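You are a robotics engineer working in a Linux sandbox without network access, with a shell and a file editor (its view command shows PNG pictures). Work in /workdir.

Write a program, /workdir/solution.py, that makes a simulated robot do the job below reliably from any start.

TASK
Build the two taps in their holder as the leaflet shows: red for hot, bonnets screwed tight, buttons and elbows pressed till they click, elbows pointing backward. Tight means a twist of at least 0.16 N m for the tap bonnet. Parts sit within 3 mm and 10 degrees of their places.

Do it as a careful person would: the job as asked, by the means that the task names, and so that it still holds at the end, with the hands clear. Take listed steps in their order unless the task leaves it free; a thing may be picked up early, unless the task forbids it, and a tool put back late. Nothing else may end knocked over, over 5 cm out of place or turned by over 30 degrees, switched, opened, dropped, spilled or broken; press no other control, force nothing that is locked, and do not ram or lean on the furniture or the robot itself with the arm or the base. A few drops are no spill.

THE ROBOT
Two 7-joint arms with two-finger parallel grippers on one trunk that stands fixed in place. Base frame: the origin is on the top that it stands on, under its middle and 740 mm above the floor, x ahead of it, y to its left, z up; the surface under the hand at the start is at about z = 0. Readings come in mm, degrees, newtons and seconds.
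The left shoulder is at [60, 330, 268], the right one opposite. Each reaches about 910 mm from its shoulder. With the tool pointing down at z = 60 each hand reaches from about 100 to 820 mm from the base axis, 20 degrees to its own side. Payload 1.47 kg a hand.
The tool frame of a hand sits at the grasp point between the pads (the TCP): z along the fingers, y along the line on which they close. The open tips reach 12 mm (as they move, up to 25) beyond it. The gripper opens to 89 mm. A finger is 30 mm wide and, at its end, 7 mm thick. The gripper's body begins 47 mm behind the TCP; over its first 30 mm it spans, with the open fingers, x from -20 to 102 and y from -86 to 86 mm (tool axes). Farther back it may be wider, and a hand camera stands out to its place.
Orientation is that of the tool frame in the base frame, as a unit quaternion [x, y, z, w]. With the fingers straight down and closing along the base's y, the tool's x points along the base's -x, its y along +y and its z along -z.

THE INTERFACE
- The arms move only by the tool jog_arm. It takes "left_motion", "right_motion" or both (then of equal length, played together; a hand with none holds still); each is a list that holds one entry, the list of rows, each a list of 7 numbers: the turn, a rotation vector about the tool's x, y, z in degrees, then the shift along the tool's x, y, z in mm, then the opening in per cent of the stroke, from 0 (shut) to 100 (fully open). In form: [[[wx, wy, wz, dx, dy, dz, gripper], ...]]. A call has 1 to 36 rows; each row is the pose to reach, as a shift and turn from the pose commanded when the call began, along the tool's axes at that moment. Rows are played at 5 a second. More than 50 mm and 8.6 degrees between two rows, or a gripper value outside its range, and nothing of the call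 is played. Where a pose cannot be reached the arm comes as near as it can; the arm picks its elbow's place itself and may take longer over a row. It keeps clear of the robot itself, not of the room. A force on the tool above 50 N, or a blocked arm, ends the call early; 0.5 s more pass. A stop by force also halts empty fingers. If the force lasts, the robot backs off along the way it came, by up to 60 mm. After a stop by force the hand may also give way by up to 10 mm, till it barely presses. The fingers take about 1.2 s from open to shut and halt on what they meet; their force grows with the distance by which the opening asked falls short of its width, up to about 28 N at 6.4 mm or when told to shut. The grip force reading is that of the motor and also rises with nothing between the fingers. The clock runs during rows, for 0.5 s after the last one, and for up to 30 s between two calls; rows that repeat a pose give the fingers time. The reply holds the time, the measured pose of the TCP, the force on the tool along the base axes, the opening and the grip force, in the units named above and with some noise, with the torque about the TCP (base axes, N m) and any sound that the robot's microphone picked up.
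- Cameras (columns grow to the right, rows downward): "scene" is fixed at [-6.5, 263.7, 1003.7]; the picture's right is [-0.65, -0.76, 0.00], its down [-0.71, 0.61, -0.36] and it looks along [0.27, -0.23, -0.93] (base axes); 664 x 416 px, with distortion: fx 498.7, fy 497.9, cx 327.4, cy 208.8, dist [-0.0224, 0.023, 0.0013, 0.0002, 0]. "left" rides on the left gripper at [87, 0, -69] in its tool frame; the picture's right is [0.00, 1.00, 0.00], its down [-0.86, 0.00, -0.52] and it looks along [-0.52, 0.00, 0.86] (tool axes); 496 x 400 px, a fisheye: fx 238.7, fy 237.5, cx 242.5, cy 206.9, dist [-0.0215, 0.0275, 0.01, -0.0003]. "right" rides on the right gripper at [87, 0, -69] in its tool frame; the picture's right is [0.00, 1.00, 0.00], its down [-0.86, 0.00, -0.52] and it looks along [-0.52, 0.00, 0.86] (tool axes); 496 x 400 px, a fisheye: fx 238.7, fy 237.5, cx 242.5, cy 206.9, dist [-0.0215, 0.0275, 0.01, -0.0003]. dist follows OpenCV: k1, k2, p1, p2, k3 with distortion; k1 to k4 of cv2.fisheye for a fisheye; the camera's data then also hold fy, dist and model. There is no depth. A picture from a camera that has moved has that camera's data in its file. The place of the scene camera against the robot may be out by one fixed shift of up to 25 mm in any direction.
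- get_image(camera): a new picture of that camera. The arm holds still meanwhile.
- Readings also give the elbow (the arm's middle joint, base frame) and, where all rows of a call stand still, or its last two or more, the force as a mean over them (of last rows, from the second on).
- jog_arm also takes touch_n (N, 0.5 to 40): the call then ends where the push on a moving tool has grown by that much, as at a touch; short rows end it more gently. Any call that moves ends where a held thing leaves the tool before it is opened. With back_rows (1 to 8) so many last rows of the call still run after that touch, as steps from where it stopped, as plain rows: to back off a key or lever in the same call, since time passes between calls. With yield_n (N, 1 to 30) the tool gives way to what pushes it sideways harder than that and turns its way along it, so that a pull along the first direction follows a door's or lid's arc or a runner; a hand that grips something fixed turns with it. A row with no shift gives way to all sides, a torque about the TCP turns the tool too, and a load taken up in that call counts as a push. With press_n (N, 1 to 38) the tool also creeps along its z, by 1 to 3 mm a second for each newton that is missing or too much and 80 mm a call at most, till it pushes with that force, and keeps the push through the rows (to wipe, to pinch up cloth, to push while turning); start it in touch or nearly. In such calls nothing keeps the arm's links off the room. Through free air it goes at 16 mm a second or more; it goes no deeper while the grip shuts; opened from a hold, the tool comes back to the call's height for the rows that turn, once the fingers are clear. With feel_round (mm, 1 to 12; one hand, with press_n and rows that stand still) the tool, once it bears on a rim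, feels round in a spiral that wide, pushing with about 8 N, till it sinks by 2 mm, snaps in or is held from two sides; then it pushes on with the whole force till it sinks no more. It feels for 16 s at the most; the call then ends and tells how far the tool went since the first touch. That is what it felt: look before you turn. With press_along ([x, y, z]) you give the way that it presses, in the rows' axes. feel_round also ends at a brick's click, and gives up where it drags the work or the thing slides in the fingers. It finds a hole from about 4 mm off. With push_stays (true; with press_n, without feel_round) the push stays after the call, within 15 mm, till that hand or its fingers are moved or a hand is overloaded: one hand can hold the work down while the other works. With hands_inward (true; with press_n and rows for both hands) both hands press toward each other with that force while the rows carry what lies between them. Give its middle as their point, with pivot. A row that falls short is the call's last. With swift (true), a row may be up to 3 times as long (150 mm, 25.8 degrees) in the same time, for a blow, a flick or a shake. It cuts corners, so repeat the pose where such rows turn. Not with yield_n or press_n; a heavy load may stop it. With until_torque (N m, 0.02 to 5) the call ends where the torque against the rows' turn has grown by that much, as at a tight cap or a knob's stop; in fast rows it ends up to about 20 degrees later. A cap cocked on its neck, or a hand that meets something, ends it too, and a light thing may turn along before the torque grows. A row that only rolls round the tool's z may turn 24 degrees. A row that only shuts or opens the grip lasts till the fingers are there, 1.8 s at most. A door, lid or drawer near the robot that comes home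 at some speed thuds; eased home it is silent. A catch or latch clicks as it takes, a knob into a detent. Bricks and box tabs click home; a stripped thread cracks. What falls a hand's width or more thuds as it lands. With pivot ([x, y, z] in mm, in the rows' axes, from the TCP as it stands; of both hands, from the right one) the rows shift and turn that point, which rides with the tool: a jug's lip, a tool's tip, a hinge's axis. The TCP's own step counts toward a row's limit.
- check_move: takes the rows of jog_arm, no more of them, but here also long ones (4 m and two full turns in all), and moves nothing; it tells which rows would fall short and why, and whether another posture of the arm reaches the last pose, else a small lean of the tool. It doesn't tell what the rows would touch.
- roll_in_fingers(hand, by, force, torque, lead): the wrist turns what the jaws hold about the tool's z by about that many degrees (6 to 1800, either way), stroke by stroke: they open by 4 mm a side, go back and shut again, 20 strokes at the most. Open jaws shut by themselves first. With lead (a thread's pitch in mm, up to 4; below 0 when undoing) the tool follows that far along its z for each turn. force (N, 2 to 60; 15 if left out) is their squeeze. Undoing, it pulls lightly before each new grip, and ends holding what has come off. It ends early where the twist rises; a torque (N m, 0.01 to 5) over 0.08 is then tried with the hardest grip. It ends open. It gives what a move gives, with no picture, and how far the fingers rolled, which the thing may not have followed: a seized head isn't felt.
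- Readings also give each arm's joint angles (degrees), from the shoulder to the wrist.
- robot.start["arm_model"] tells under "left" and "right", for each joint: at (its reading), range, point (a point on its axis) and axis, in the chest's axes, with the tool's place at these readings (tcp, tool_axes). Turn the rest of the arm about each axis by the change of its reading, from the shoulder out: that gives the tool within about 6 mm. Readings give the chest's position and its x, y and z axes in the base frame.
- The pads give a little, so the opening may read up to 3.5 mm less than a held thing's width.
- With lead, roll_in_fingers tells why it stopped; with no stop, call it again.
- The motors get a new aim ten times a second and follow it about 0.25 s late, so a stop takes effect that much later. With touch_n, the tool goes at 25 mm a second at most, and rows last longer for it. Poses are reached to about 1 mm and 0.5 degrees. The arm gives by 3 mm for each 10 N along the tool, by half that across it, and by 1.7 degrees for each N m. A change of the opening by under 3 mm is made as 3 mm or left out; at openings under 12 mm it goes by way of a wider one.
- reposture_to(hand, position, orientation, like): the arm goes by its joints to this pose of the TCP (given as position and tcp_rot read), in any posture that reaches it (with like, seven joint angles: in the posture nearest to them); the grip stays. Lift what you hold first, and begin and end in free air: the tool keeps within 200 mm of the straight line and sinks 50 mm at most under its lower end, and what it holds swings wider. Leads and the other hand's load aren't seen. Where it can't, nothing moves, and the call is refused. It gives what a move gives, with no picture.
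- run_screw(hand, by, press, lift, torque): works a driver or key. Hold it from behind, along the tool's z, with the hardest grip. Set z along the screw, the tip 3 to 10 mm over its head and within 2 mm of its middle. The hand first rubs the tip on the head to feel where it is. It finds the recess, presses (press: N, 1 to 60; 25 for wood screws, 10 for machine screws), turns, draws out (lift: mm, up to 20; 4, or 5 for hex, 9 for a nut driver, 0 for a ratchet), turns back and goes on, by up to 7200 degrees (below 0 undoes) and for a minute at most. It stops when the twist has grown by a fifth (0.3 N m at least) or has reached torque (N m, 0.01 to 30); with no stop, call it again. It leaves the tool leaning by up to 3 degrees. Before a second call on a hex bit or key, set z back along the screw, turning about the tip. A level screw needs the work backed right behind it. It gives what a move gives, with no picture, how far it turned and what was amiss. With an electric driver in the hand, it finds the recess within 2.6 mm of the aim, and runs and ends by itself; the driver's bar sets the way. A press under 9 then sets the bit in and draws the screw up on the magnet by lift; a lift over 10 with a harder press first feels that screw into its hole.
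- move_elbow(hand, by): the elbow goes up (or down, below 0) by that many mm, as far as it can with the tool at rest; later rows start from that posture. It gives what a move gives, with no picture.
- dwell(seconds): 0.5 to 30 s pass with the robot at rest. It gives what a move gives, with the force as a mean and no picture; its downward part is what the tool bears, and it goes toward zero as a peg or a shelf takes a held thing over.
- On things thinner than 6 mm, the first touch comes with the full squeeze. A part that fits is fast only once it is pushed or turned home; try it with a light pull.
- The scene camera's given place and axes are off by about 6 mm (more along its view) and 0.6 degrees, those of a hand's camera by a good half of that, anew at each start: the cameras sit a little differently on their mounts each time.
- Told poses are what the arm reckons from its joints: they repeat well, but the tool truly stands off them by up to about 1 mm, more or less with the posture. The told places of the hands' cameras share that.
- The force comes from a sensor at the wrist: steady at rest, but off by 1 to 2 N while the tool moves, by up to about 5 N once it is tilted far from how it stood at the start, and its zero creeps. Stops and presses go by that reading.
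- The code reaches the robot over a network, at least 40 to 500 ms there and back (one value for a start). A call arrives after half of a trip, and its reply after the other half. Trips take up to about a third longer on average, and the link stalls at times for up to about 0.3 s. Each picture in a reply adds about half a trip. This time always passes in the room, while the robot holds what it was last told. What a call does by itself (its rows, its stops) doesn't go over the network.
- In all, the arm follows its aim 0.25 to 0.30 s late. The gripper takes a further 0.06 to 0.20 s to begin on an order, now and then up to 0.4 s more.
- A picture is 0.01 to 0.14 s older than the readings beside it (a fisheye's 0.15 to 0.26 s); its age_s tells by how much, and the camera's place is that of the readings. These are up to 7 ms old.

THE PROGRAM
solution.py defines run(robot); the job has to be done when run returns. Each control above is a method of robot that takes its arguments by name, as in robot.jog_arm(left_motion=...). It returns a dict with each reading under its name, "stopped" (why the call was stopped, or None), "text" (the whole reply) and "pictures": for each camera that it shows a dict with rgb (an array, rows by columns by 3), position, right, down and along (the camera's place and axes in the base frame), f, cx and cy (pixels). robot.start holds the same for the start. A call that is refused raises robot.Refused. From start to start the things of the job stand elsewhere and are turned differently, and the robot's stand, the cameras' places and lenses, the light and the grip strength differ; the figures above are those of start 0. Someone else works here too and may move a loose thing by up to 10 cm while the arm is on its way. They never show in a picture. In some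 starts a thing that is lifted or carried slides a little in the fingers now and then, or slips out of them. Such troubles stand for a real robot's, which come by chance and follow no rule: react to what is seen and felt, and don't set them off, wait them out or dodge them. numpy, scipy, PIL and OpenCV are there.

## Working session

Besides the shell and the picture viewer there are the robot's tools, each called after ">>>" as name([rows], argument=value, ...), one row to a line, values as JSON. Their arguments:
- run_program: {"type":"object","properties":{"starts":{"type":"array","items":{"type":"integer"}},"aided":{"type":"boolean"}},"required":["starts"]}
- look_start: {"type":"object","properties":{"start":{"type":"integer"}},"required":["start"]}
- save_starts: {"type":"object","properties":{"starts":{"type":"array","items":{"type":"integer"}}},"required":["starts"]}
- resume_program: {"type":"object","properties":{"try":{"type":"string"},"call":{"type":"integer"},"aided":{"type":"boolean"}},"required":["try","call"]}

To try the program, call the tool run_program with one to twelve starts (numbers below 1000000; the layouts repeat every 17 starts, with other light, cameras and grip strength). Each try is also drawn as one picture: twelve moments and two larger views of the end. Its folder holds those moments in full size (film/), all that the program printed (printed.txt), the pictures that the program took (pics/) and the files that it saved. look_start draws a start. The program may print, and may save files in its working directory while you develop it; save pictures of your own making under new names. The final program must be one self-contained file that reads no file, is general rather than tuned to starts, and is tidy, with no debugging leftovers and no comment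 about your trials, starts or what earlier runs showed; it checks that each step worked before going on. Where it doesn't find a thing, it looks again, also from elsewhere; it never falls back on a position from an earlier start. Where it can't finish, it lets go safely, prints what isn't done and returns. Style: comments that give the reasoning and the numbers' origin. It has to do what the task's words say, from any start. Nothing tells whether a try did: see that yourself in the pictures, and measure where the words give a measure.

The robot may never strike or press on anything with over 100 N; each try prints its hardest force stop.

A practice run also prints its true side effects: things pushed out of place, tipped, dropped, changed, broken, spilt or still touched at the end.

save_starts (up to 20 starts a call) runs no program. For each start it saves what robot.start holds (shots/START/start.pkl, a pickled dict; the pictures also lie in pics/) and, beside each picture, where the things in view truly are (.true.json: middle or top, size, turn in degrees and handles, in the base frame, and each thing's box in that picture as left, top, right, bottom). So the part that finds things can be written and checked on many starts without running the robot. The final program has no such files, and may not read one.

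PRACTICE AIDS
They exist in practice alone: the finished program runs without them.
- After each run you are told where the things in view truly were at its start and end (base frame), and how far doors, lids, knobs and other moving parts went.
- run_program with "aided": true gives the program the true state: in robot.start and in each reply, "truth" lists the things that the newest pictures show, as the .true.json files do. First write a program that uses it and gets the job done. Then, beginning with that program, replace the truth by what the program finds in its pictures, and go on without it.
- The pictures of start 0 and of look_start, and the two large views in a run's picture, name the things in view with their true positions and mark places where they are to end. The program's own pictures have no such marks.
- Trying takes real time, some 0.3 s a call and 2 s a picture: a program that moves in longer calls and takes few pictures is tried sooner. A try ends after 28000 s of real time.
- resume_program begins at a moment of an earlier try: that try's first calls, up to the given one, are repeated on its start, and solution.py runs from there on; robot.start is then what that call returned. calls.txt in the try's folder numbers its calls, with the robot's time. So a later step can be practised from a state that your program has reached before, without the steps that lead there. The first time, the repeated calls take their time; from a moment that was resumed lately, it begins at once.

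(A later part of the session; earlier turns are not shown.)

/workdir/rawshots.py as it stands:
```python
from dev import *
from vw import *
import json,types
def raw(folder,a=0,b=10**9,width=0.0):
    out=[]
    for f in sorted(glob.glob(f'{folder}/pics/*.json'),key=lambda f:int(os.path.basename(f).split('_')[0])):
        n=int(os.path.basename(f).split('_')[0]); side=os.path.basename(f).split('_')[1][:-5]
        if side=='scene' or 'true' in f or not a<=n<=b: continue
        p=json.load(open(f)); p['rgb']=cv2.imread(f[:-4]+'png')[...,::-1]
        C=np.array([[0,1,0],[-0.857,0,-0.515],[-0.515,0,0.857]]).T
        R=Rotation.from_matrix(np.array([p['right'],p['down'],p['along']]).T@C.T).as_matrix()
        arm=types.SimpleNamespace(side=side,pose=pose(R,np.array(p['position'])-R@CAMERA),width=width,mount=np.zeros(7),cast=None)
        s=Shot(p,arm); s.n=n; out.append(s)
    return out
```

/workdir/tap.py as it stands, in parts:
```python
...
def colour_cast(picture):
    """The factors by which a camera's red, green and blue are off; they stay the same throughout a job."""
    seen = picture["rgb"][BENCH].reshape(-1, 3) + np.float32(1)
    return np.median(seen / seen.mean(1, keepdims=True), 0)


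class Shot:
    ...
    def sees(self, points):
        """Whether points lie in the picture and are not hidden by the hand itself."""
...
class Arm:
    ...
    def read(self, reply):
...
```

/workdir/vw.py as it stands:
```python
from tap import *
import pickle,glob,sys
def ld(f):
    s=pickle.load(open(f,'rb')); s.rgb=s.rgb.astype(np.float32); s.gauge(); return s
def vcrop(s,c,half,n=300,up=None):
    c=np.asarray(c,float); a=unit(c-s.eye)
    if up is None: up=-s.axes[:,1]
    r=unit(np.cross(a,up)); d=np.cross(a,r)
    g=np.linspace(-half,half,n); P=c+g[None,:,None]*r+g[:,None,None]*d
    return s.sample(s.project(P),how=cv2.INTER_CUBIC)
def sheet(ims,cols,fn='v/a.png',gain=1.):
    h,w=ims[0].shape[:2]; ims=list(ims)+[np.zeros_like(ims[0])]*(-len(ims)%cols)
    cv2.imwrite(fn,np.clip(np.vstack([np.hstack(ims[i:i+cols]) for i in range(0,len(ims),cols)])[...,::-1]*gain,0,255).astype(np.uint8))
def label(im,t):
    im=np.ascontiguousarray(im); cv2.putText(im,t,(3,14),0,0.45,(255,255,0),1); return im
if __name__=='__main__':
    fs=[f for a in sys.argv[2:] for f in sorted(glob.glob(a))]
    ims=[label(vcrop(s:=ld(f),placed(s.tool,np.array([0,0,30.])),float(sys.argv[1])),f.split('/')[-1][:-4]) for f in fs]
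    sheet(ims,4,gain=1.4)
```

```bash
cd /workdir; cat src/70_survey.py src/25_hand.py
```

```text
# ---------------------------------------------------------------- looking round

def pictures_from(arm, poses, room, count=None):
    """Pictures from those of the poses that the arm can reach, up to a count."""
    shots = []
    for T in poses:
        if len(shots) != count and arm.postures(T[None], room)[1][0] > 0:
            with contextlib.suppress(NoWay):
                arm.travel(T, room, 0.0)
                shots.append(arm.look())
    return shots


def sweep(arm, room, wanted, turned=0):
    """Pictures from two arcs round the arm's foot, 210 mm up, where their y is wanted."""
    stations = [(bearing + turned, 390, 210, 90) for bearing in range(-52, 53, 13)]
    stations += [(bearing + turned, 270, 210, 270) for bearing in range(91, -72, -18)]
    return pictures_from(arm, [T for T in (arm.station(*station) for station in stations) if wanted(T[1, 3])], room)


def survey(arms, bench):
    """Finds the holder, learns on it how the cameras are mounted, and takes stock of the bench."""
    room, shots, seen = bench.room(), [], []
    for arm in arms:
        arm.park(room)
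    for turned in (0, 7):
        if not seen:
            shots += [shot for arm in arms for shot in sweep(arm, room, lambda y: abs(y) < 400, turned)]
            seen = [T for T in map(holder_in, shots) if T is not None]
    if not seen:
        raise Trouble("the holder was not found")
    holder = min(seen, key=lambda T: sum(np.linalg.norm(T[:3, 3] - other[:3, 3]) for other in seen))
    middle = placed(holder, np.array([-17, 0, 15.0]))
    for arm in arms[::-1]:
        # Views from all round and with some lean tell the mount from the holder's place; the last are spares.
        views = [(35, 0, 8), (35, 0, 30), (110, 20, 25), (110, 0, 8), (180, -20, 10), (180, 0, 30), (250, 0, 8), (325, 20, 25),
                 (325, 0, 8), (285, 0, 25), (250, 20, 25), (215, 0, 15), (145, 0, 25), (70, -15, 10), (70, 15, 25)]
        poses = [view_of(middle, heading(middle - arm.foot) + arm.sign * twist, lean, 175, off) for twist, lean, off in views]
        try:
            calibrate(arm, pictures_from(arm, poses, room, 9))
        except Trouble:
            calibrate(arm, pictures_from(arm, [shifted(T, 25 * Z) for T in poses[::-1]], room))
        shots += sweep(arm, room, lambda y: abs(y) >= 400 and abs(y - holder[1, 3]) < 600)
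        for shot in shots:
            if shot.side == arm.side:
                shot.mount(arm.mount)
    bench.holder = between(arms[0].holder, arms[1].holder, 0.5)
    bench.chart(shots)


def look_round(arm, bench, point, distance, count, R):
    """Pictures of a point from above and from round about, with the hand turned as nearly like R as may be."""
    room, shots = bench.room(), []
    hand = np.r_[finger_points(0), hand_points(0)]
    facing = heading(R[:, 1]) - 90
    for slant, bearing in ((22, 90), (0, 0), (22, -90), (27, 180), (25, 135), (25, -135), (24, 0), (24, 45), (24, -45)):
        way = turn(Z, facing + bearing) @ turn(Y, slant) @ Z
        if len(shots) == count or room.headroom(point + np.arange(60, distance, 5)[:, None] * way, 5) < 0:
            continue
        options = [(yaw, lean, far) for yaw in range(-180, 180, 20) for lean in (0, -20, 20) for far in (0, 40, 90)]
        poses = np.array([pose(tool_axes(facing + yaw, lean), point + (distance + far) * way) @ pose(p=-CAMERA)
                          for yaw, lean, far in options])
        # The point has to lie well inside the picture, and short of the fingers.
        sight, cloud = -way @ poses[:, :3, :3], placed(poses, hand)
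        good = (np.abs(np.degrees(np.arctan2(-sight[:, 0], sight[:, 2])) - 13) < 16) & (np.abs(sight[:, 1]) < 0.6)
        good &= (room.headroom(cloud, 14) > 10) & (cloud[..., 2].min(1) > room.loose_top + 10)
        if good.any():
            poses, cost = poses[good], (np.abs(options) / (60, 25, 35)).sum(1)[good]
            merit = arm.postures(poses, room)[1]
            best = np.argsort(np.where(merit > 0, cost - 2 * merit, np.inf))[:2]
            shots += pictures_from(arm, poses[best], room, 1)
    return shots


def nearest_arm(arms, point):
    return min(arms, key=lambda arm: np.linalg.norm(point - arm.foot))


def inspect(arm, bench, part, R):
    """The part as close pictures show it, or None if it is not there; what lies round it is taken down anew."""
    shots = look_round(arm, bench, part.middle, 190 if part.kind == "block" else 160, 4, R)
    if len(shots) < 2:
        raise Trouble(f"the {arm.side} camera gets no view of it")
    known = part in bench.loose
    bench.forget(part)
    before = bench.loose
    bench.scan(shots, part.middle, np.full(2, 130 if part.kind == "block" else 90), close=True)
    for seen in bench.candidates(part.kind, part.colour):
        if np.linalg.norm(seen.middle - part.middle) < 25 and seen in bench.loose and seen not in before:
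            bench.forget(seen)
            bench.loose.append(settle(seen, shots))
            return bench.loose[-1]
    if known:
        bench.missed.append((part.kind, part.middle))
    return None


def search(arms, bench, point):
    """Looks round a point from higher up; with no point, over the whole bench."""
    if point is None:
        # Each sweep is made from other places than the one before. A dropped part may roll right to the bench's rim.
        bench.sweeps += 1
        room, (x, y) = bench.room(), bench.holder[:2, 3]
        shots = [shot for arm in arms for shot in sweep(arm, room, lambda there: abs(there - y) < 650, 5 * bench.sweeps % 13)]
        bench.scan(shots, np.array([x + 45, y, 0]), np.array([420, 580]), close=False)
    else:
        arm, point = nearest_arm(arms, point), point * (1, 1, 0)
        R, shots = tool_axes(heading(point - arm.foot) + 90 * arm.sign), []
        for axes in (R, turn(Z, 180 * arm.sign) @ R):
            shots += look_round(arm, bench, point, 260, 3, axes)
        bench.scan(shots, point, np.full(2, 200), close=False)


def find(kind, colour, seat, arms, bench):
    """A loose part of a kind as the arm that is to take it has just seen it, and the plan for it."""
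    sought, farther = [], [None] + [arm.foot * (-0.5, 0.5, 0) for arm in arms]
    while True:
        for _ in range(8):
            parts = bench.candidates(kind, colour)
            if not parts:
                break
            part, looked = parts[0], []
            best = plan(part, seat, arms, bench)
            arm = best.arm or nearest_arm(arms, part.middle)
            # Each arm reckons places a little differently, so the one that takes the part has to have seen it.
            while part is not None and arm not in looked:
                R = best.grip.pick[:3, :3] if best.arm else tool_axes(heading(part.middle - arm.foot) + 90 * arm.sign)
                part = inspect(arm, bench, part, R)
                looked.append(arm)
                if part is not None:
                    best = plan(part, seat, arms, bench, R)
                    arm = best.arm or arm
            if part is not None:
                bench.tried.append(part.middle)
                if best.arm is None:
                    for arm in arms:
                        arm.barred = []
                    raise Trouble("no way was found to take it to its place")
                return part, best
        # Each place from which one has gone is searched once, then the whole bench, then the nooks beside the mast.
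        places = [place for lost, place in bench.missed if lost == kind and all(np.linalg.norm(place - other) > 40 for other in sought)]
        if not places and not farther:
            raise Trouble("it was not found")
        sought += places[-1:]
        bench.missed = [(lost, place) for lost, place in bench.missed if not any(place is other for other in sought)]
        search(arms, bench, places[-1] if places else farther.pop(0))


# ---------------------------------------------------------------- the hand and the room

PAD = 15.0   # half the width of a finger


def box(low, high, step):
    """Points on the faces of a box."""
    axes = [np.linspace(a, b, int(np.ceil(abs(b - a) / step)) + 1) for a, b in zip(low, high)]
    points = np.stack(np.meshgrid(*axes), -1).reshape(-1, 3)
    return points[(np.isclose(points, low) | np.isclose(points, high)).any(1)]


def tube(radius, low, high, step, middle=(0, 0)):
    """Points on the wall and the ends of an upright cylinder."""
    angle = np.linspace(0, 2 * np.pi, int(2 * np.pi * radius / step) + 6, endpoint=False)
    circle = np.c_[np.cos(angle), np.sin(angle), np.zeros(len(angle))]
    rings = [(radius, z) for z in np.linspace(low, high, int((high - low) / step) + 2)]
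    rings += [(r, z) for r in np.arange(0, radius, step) for z in (low, high)]
    return np.concatenate([circle * r + (*middle, z) for r, z in rings])


def reach(width):
    """How far the fingertips stand beyond the TCP; they swing on an arc as they open."""
    return float(np.interp(width, (0, 8, 27, 36, 52.7, 70.7, 88.7), (24.4, 25.1, 25.1, 24.5, 22.4, 18.3, 12.4)))


def finger_boxes(width):
    gap, tip = width / 2, reach(width)
    boxes = np.array([((-PAD, gap, tip - 40), (PAD, gap + 7, tip)), ((-12, gap + 7, tip - 40), (12, gap + 14, tip - 7))])
    return np.r_[boxes, boxes * (1, -1, 1)]


def finger_points(*widths):
    """Points on the ends and the narrow sides of the fingers; only those can be the lowest."""
    clouds = []
    for corners in np.concatenate([finger_boxes(width) for width in widths]):
        cloud = box(*corners, 3.5)
        clouds.append(cloud[(cloud[:, 2] == corners[1, 2]) | (np.abs(cloud[:, 0]) == corners[1, 0])])
    return np.concatenate(clouds)


def link_boxes(width):
    """The links that carry the fingers, and the gripper's body."""
    gap, tip = width / 2, reach(width)
    links = np.array([((-15, gap, tip - 55), (15, gap + 23, tip - 39)), ((-15, gap + 20, tip - 65), (15, gap + 36, tip - 45)),
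                      ((-15, 40, -75), (15, min(gap + 49, 86), tip - 52))])
    return np.r_[links, links * (1, -1, 1), [((-32, -54, -150), (32, 54, -47))]]


def hand_points(width):
    """The hand behind the fingers, with the camera, its bracket and the box opposite."""
    rest = [((32, -12, -120), (76, 12, -80)), ((72, -20, -100), (112, 20, -55)), ((-58, -18, -120), (-32, 18, -72))]
    return np.concatenate([box(*corners, 14) for corners in (*link_boxes(width), *rest)])


def envelope(width, load=None):
    """All that rides with the tool while the fingers are no wider open than width."""
    points = np.r_[box((-PAD, -width / 2 - 14, 0), (PAD, width / 2 + 14, 25), 12), hand_points(width)]
    return points if load is None else np.r_[points, load]


class Room:
    """How high things stand on the bench, by the square millimetre, and the same grown sideways.

    loose_top is the height that clears any loose part, wherever someone may have moved it.
    """

    CORNER, SIZE = (-250, -1000), (1100, 2000)
    MARGINS = (1, 2, 3, 5, 8, 14, 25)

    def __init__(self, clouds, loose_top):
        self.loose_top = loose_top
        points, heights = np.concatenate(clouds), np.zeros(self.SIZE, np.float32)
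        np.maximum.at(heights.reshape(-1), self.cells(points), points[:, 2].astype(np.float32))
        self.grown = {}
        for margin in range(1, self.MARGINS[-1] + 1):
            # Squares and crosses in turn grow a point into an octagon.
            shape = cv2.MORPH_RECT if margin % 2 else cv2.MORPH_CROSS
            heights = cv2.dilate(heights, cv2.getStructuringElement(shape, (3, 3)))
            if margin in self.MARGINS:
                self.grown[margin] = heights.astype(np.float16)

    def cells(self, points):
        i, j = ((points[..., k] + (0.5 - self.CORNER[k])).astype(np.int32).clip(0, self.SIZE[k] - 1) for k in (0, 1))
        return i * self.SIZE[1] + j

    def headroom(self, points, margin):
        """For each set of points, the least height above what stands within the margin of them."""
        return (points[..., 2] - self.grown[margin].take(self.cells(points))).min(-1)

    def headrooms(self, points):
        """The same for all margins, along the last axis."""
        cells = self.cells(points)
        return np.stack([(points[..., 2] - heights.take(cells)).min(-1) for heights in self.grown.values()], -1)

    def widest(self, headrooms, above):
        """The widest margin that leaves that much headroom."""
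        return ((headrooms > above) * self.MARGINS).max(-1)

    def elbowroom(self, points, above):
        return self.widest(self.headrooms(points), above)
```

```bash
cd /workdir; cat > t5098.py <<'E'
from rawshots import *
S=raw('runs/057_start5098')
print(len(S))
P=np.array([20,39,6.])
c=[s for s in S if s.n>150 and s.sees(P[None]).all() and np.linalg.norm(s.eye-P)<420]
c.sort(key=lambda s:np.linalg.norm(s.eye-P))
print([(s.n,s.side,s.eye.round().tolist()) for s in c[:12]])
sheet([label(vcrop(s,P+(0,0,10),70,300),f'{s.n} {s.side}') for s in c[:12]],4,gain=1.2)
E
PYTHONPATH=. python3 t5098.py
```

```text
Traceback (most recent call last):
  File "/workdir/t5098.py", line 1, in <module>
    from rawshots import *
  File "/workdir/rawshots.py", line 1, in <module>
    from dev import *
  File "/workdir/dev.py", line 3, in <module>
    import tap
  File "/workdir/tap.py", line 13, in <module>
    import cv2
ModuleNotFoundError: No module named 'cv2'
```

View /workdir/v/a.png

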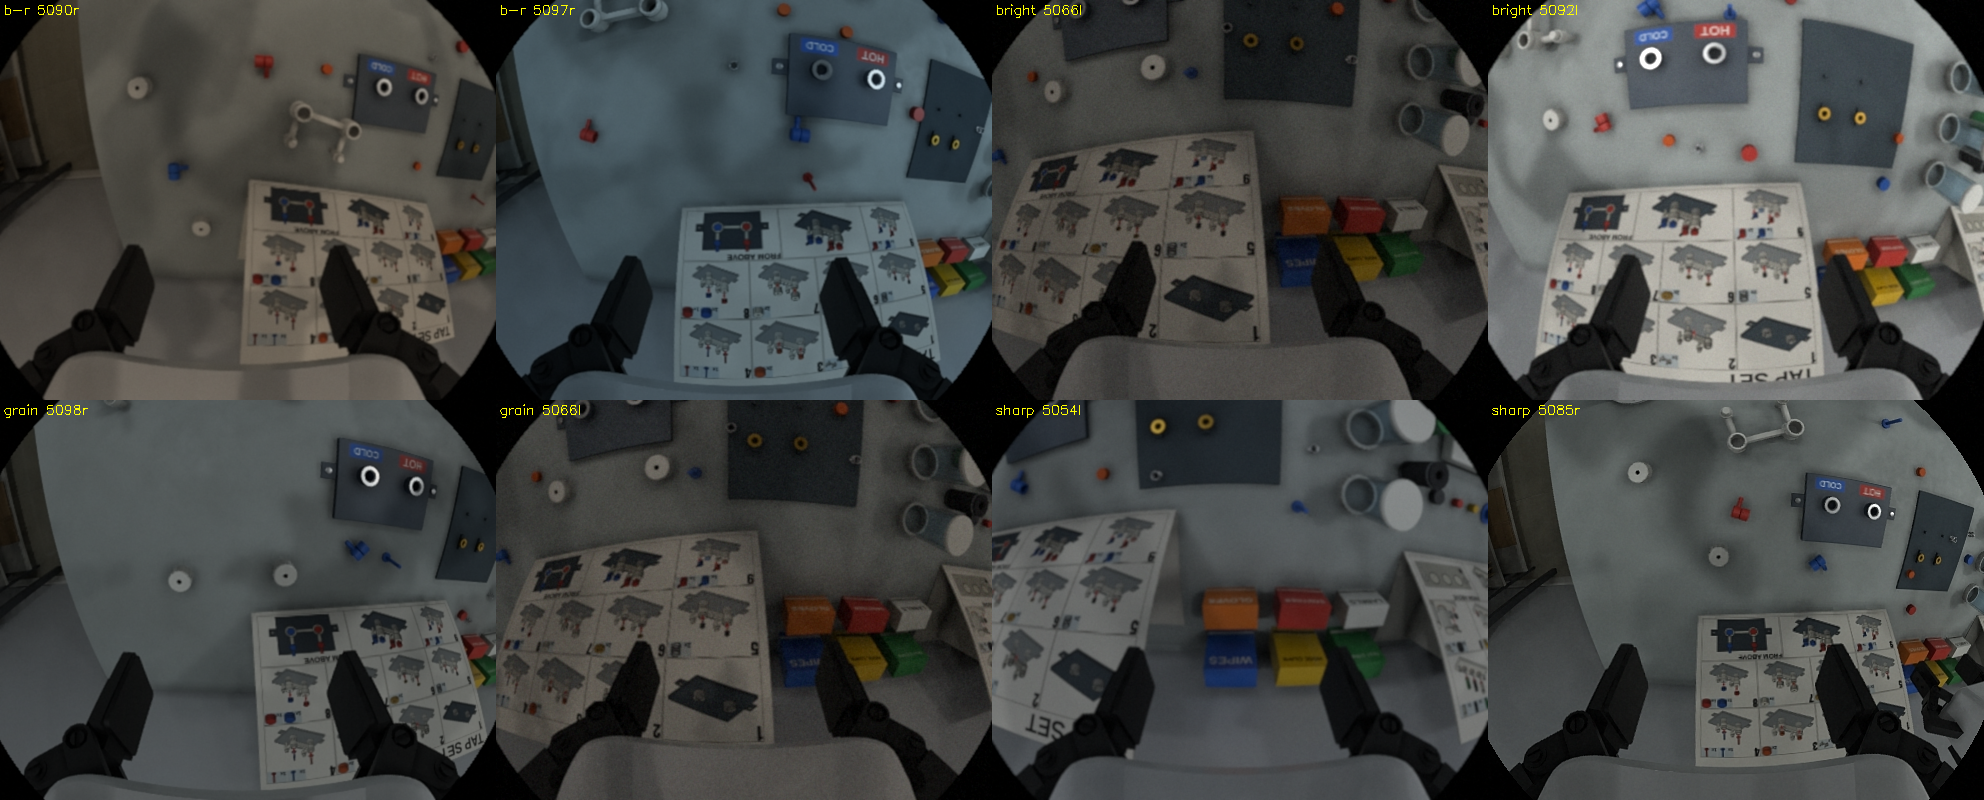

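```bash
cd /workdir; echo $PYTHONPATH; python3 t5098.py
```

```text
  File "/workdir/t5098.py", line 2, in <module>
    S=raw('runs/057_start5098')
  File "/workdir/rawshots.py", line 13, in raw
    s=Shot(p,arm); s.n=n; out.append(s)
  File "/workdir/tap.py", line 102, in __init__
    self.rgb = picture["rgb"].astype(np.float32) / arm.cast
               ~~~~~~~~~~~~~~~~~~~~~~~~~~~~~~~~~~^~~~~~~~~~
TypeError: unsupported operand type(s) for /: 'float' and 'NoneType'
```

```bash
cd /workdir; cat src/20_camera.py | sed -n 1,110p; grep -n "cast" src/*.py
```

```text
# ---------------------------------------------------------------- pictures

CAMERA = np.array([87.0, 0.0, -69.0])   # the hand camera in the tool frame

# The range of hues (degrees) and the least saturation of each strong colour.
HUES = {"red": (-25, 11, 0.36), "orange": (11, 31, 0.42), "brass": (31, 62, 0.42), "blue": (195, 245, 0.42)}
# The mix of red, green and blue that drops from each colour to anything grey, black or white.
DROPS = {"red": (1, -0.6, -0.4), "orange": (1, -0.2, -0.8), "brass": (0.6, 0.4, -1), "blue": (-0.8, -0.2, 1)}
BRIGHT = np.ones(3) / 3
WHOLE = np.s_[:, :]
BENCH = np.s_[:220, 60:-60]   # bare bench, smooth and nearly grey, fills most of this part of a picture


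def colour_cast(picture):
    """The factors by which a camera's red, green and blue are off; they stay the same throughout a job."""
    seen = picture["rgb"][BENCH].reshape(-1, 3) + np.float32(1)
    return np.median(seen / seen.mean(1, keepdims=True), 0)


class Shot:
    """One picture of a hand camera, with the pose of the tool that took it."""

    def __init__(self, picture, arm):
        self.rgb = picture["rgb"].astype(np.float32) / arm.cast
        self.grain = float(np.median(np.sum(self.slopes(BENCH) ** 2, 2))) + 1e-6
        self.side, self.tool, self.width = arm.side, arm.pose.copy(), arm.width
        axes = np.array([picture["right"], picture["down"], picture["along"]]).T
        self.told = np.array(picture["position"], float), Rotation.from_matrix(axes).as_matrix()
        self.focal = np.array([picture["f"], picture["fy"]])
        self.middle = np.array([picture["cx"], picture["cy"]])
        self.lens = np.r_[1.0, picture["dist"]][::-1]
        self.mount(arm.mount)

    def mount(self, error):
        """Correct the told camera by a shift (mm), a turn (degrees) and a zoom (per cent)."""
        eye, axes = self.told
        self.eye = eye + axes @ error[:3]
        self.axes = axes @ turn(error[3:6], 1)
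        self.scale = self.focal * (1 + error[6] / 100)

    def project(self, points):
        q = (points - self.eye) @ self.axes
        r = np.hypot(q[..., 0], q[..., 1]) + 1e-12
        angle = np.arctan2(r, q[..., 2])
        return q[..., :2] * (angle * np.polyval(self.lens, angle ** 2) / r)[..., None] * self.scale + self.middle

    def rays(self, pixels):
        q = (np.asarray(pixels, float) - self.middle) / self.scale
        r = np.linalg.norm(q, axis=-1, keepdims=True) + 1e-12
        angle = r
        for _ in range(6):
            angle = r / np.polyval(self.lens, angle ** 2)
        return np.concatenate([q / r * np.sin(angle), np.cos(angle)], -1) @ self.axes.T

    def at_height(self, pixels, z):
        ray = self.rays(pixels)
        return self.eye + ray * ((z - self.eye[2]) / np.minimum(ray[..., 2:], -1e-3))

    def holds(self, pixels):
        """Whether pixels lie in the picture and in the fisheye's circle."""
        rows, columns = self.rgb.shape[:2]
        inside = (pixels > 3).all(-1) & (pixels < (columns - 4, rows - 4)).all(-1)
        return inside & (np.linalg.norm(pixels - self.middle, axis=-1) < 1.1 * self.focal[0])

    def sees(self, points):
        """Whether points lie in the picture and are not hidden by the hand itself."""
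        seen = self.holds(self.project(points))
        inward = np.linalg.inv(self.tool)
        eye = placed(inward, self.eye)
        ray = np.moveaxis(placed(inward, points) - eye + 1e-9, -1, 0)
        for corners in (*finger_boxes(self.width), *link_boxes(self.width)):
            a, b = ([(corner[k] - eye[k]) / ray[k] for k in range(3)] for corner in corners)
            seen &= np.minimum(a, b).max(0) > np.minimum(np.maximum(a, b).min(0), 0.99)
        return seen

    def trace(self, edges):
        """For edge points in the base frame: their pixels, and the ways along and out of the edge there."""
        uv, along, out = (self.project(edges[:, 0] + nudge) for nudge in (0, 0.1 * edges[:, 1], 0.1 * edges[:, 2]))
        along = unit(along - uv)
        normal = along[:, ::-1] * (1, -1)
        return uv, along, normal * np.sign(np.sum(normal * (out - uv), 1))[:, None]

    def sample(self, pixels, image=None, how=cv2.INTER_LINEAR):
        # OpenCV takes no more than 32767 rows at once.
        return np.concatenate([cv2.remap(self.rgb if image is None else image, uv[..., 0], uv[..., 1], how, borderMode=cv2.BORDER_REPLICATE)
                               for uv in np.array_split(pixels.astype(np.float32), len(pixels) // 30000 + 1)])

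    def light(self, window=WHOLE):
        """The logarithm of the brightness, in which an edge is as strong in shadow as in light."""
        return np.log(self.rgb[window].mean(2) + 25)

    def slopes(self, window=WHOLE):
        return np.dstack(np.gradient(cv2.GaussianBlur(self.light(window), (0, 0), 0.8))[::-1])

    def texture(self, blur, window=WHOLE):
        """The squared slopes round each pixel: two numbers for their direction, at twice its angle, and their sum."""
        u, v = np.moveaxis(self.slopes(window), 2, 0)
        return cv2.GaussianBlur(np.dstack([u * u - v * v, 2 * u * v, u * u + v * v]), (0, 0), blur)

    def spots(self, blur, window=WHOLE):
        """How much slope there is in all directions at once, as small round things have and straight edges have not."""
        texture = self.texture(blur, window)
        return np.log1p((texture[..., 2] - np.hypot(texture[..., 0], texture[..., 1])) / (2 * self.grain))

    def tints(self, colours, window=WHOLE):
        """From 0 to 1, how surely each pixel has each of the colours, whatever the light on it."""
        smooth = cv2.GaussianBlur(self.rgb[window], (0, 0), 0.7)
        hue, saturation, value = np.moveaxis(cv2.cvtColor(smooth, cv2.COLOR_RGB2HSV), 2, 0)
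        strength = saturation * value / (value + 8)
        return np.dstack([((hue - low) % 360 < high - low) * np.clip((strength - least) / 0.2 + 0.5, 0, 1)
src/20_camera.py:14:def colour_cast(picture):
src/20_camera.py:24:        self.rgb = picture["rgb"].astype(np.float32) / arm.cast
src/30_arm.py:60:        # The camera's mount and colour cast, and the holder's pose as this arm reckons it.
src/30_arm.py:61:        self.mount, self.cast, self.holder = np.zeros(7), colour_cast(robot.start["pictures"][side]), None
src/40_parts.py:56:        edges = [np.broadcast_to(rim, (len(eyes), *rim.shape)) for rim in (self.rims, *self.mouths)]
src/40_parts.py:64:                edges.append(np.stack(np.broadcast_arrays(points, axis, out), 2))
src/55_clutter.py:7:    Each picture is cast on one level after another. An edge lies on the level where the other
```

```bash
cd /workdir; ls runs/057_start5098/pics | head -5; python3 - <<'E'
import re
s=open('rawshots.py').read()
s=s.replace("cast=None)","cast=colour_cast({'rgb':cv2.imread(f'{folder}/pics/000_{side}.png')[...,::-1]}))")
open('rawshots.py','w').write(s)
E
python3 t5098.py
```

```text
000_left.json
000_left.png
000_right.json
000_right.png
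000_scene.json
283
[(338, 'right', [79.0, -16.0, 165.0]), (309, 'right', [79.0, -15.0, 166.0]), (264, 'left', [100.0, -90.0, 129.0]), (314, 'right', [79.0, 58.0, 192.0]), (318, 'right', [150.0, -16.0, 148.0]), (347, 'right', [151.0, -22.0, 149.0]), (248, 'left', [111.0, 22.0, 192.0]), (259, 'left', [112.0, -82.0, 149.0]), (325, 'right', [199.0, -26.0, 113.0]), (252, 'left', [164.0, -30.0, 167.0]), (1054, 'left', [73.0, 109.0, 232.0]), (917, 'left', [73.0, 109.0, 232.0])]
```

View /workdir/v/a.png

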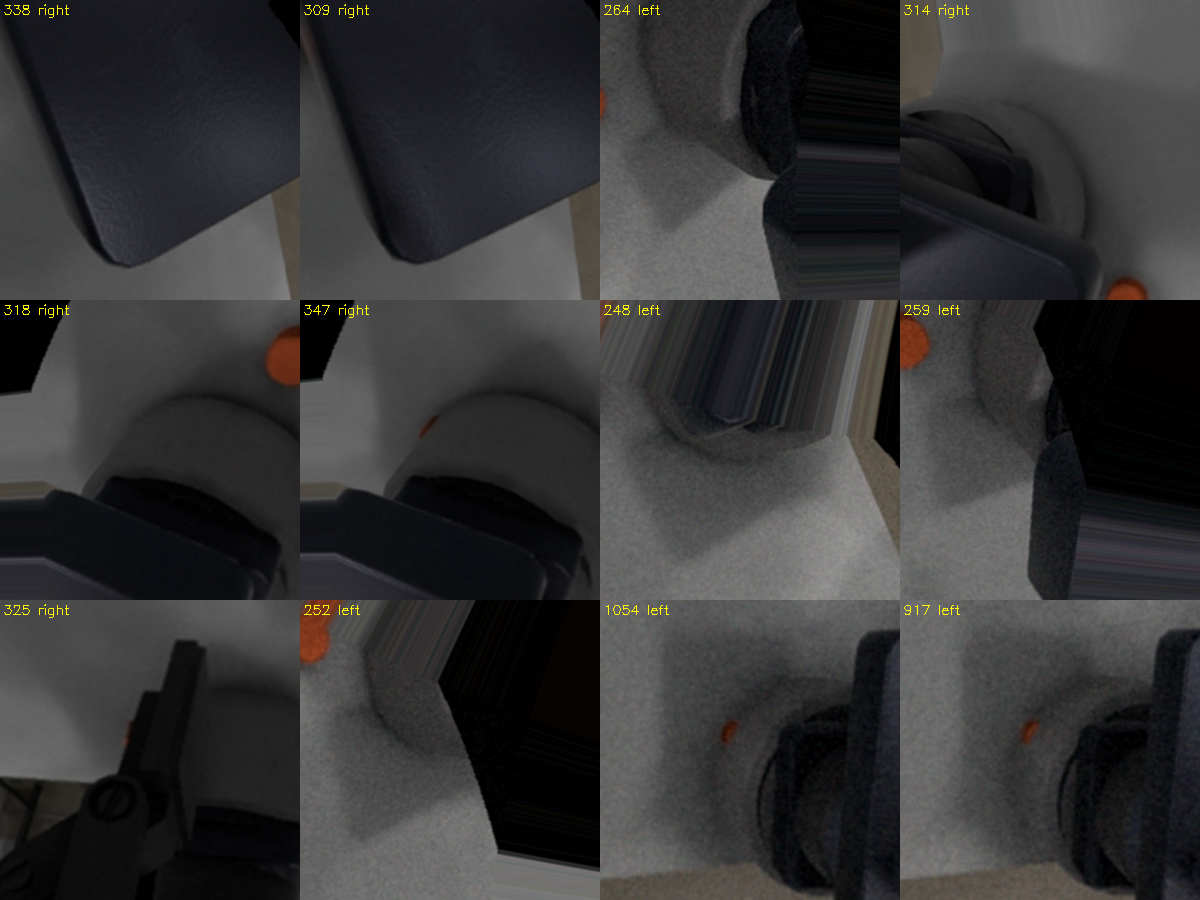

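```bash
cd /workdir; cmp tap.py solution.py && echo same; df -h /workdir | tail -1; free -m | head -2
```

```text
same
/dev/vda        252G   12G   70G  14% /
               total        used        free      shared  buff/cache   available
Mem:            3984         411        3261          13         590        3573
```

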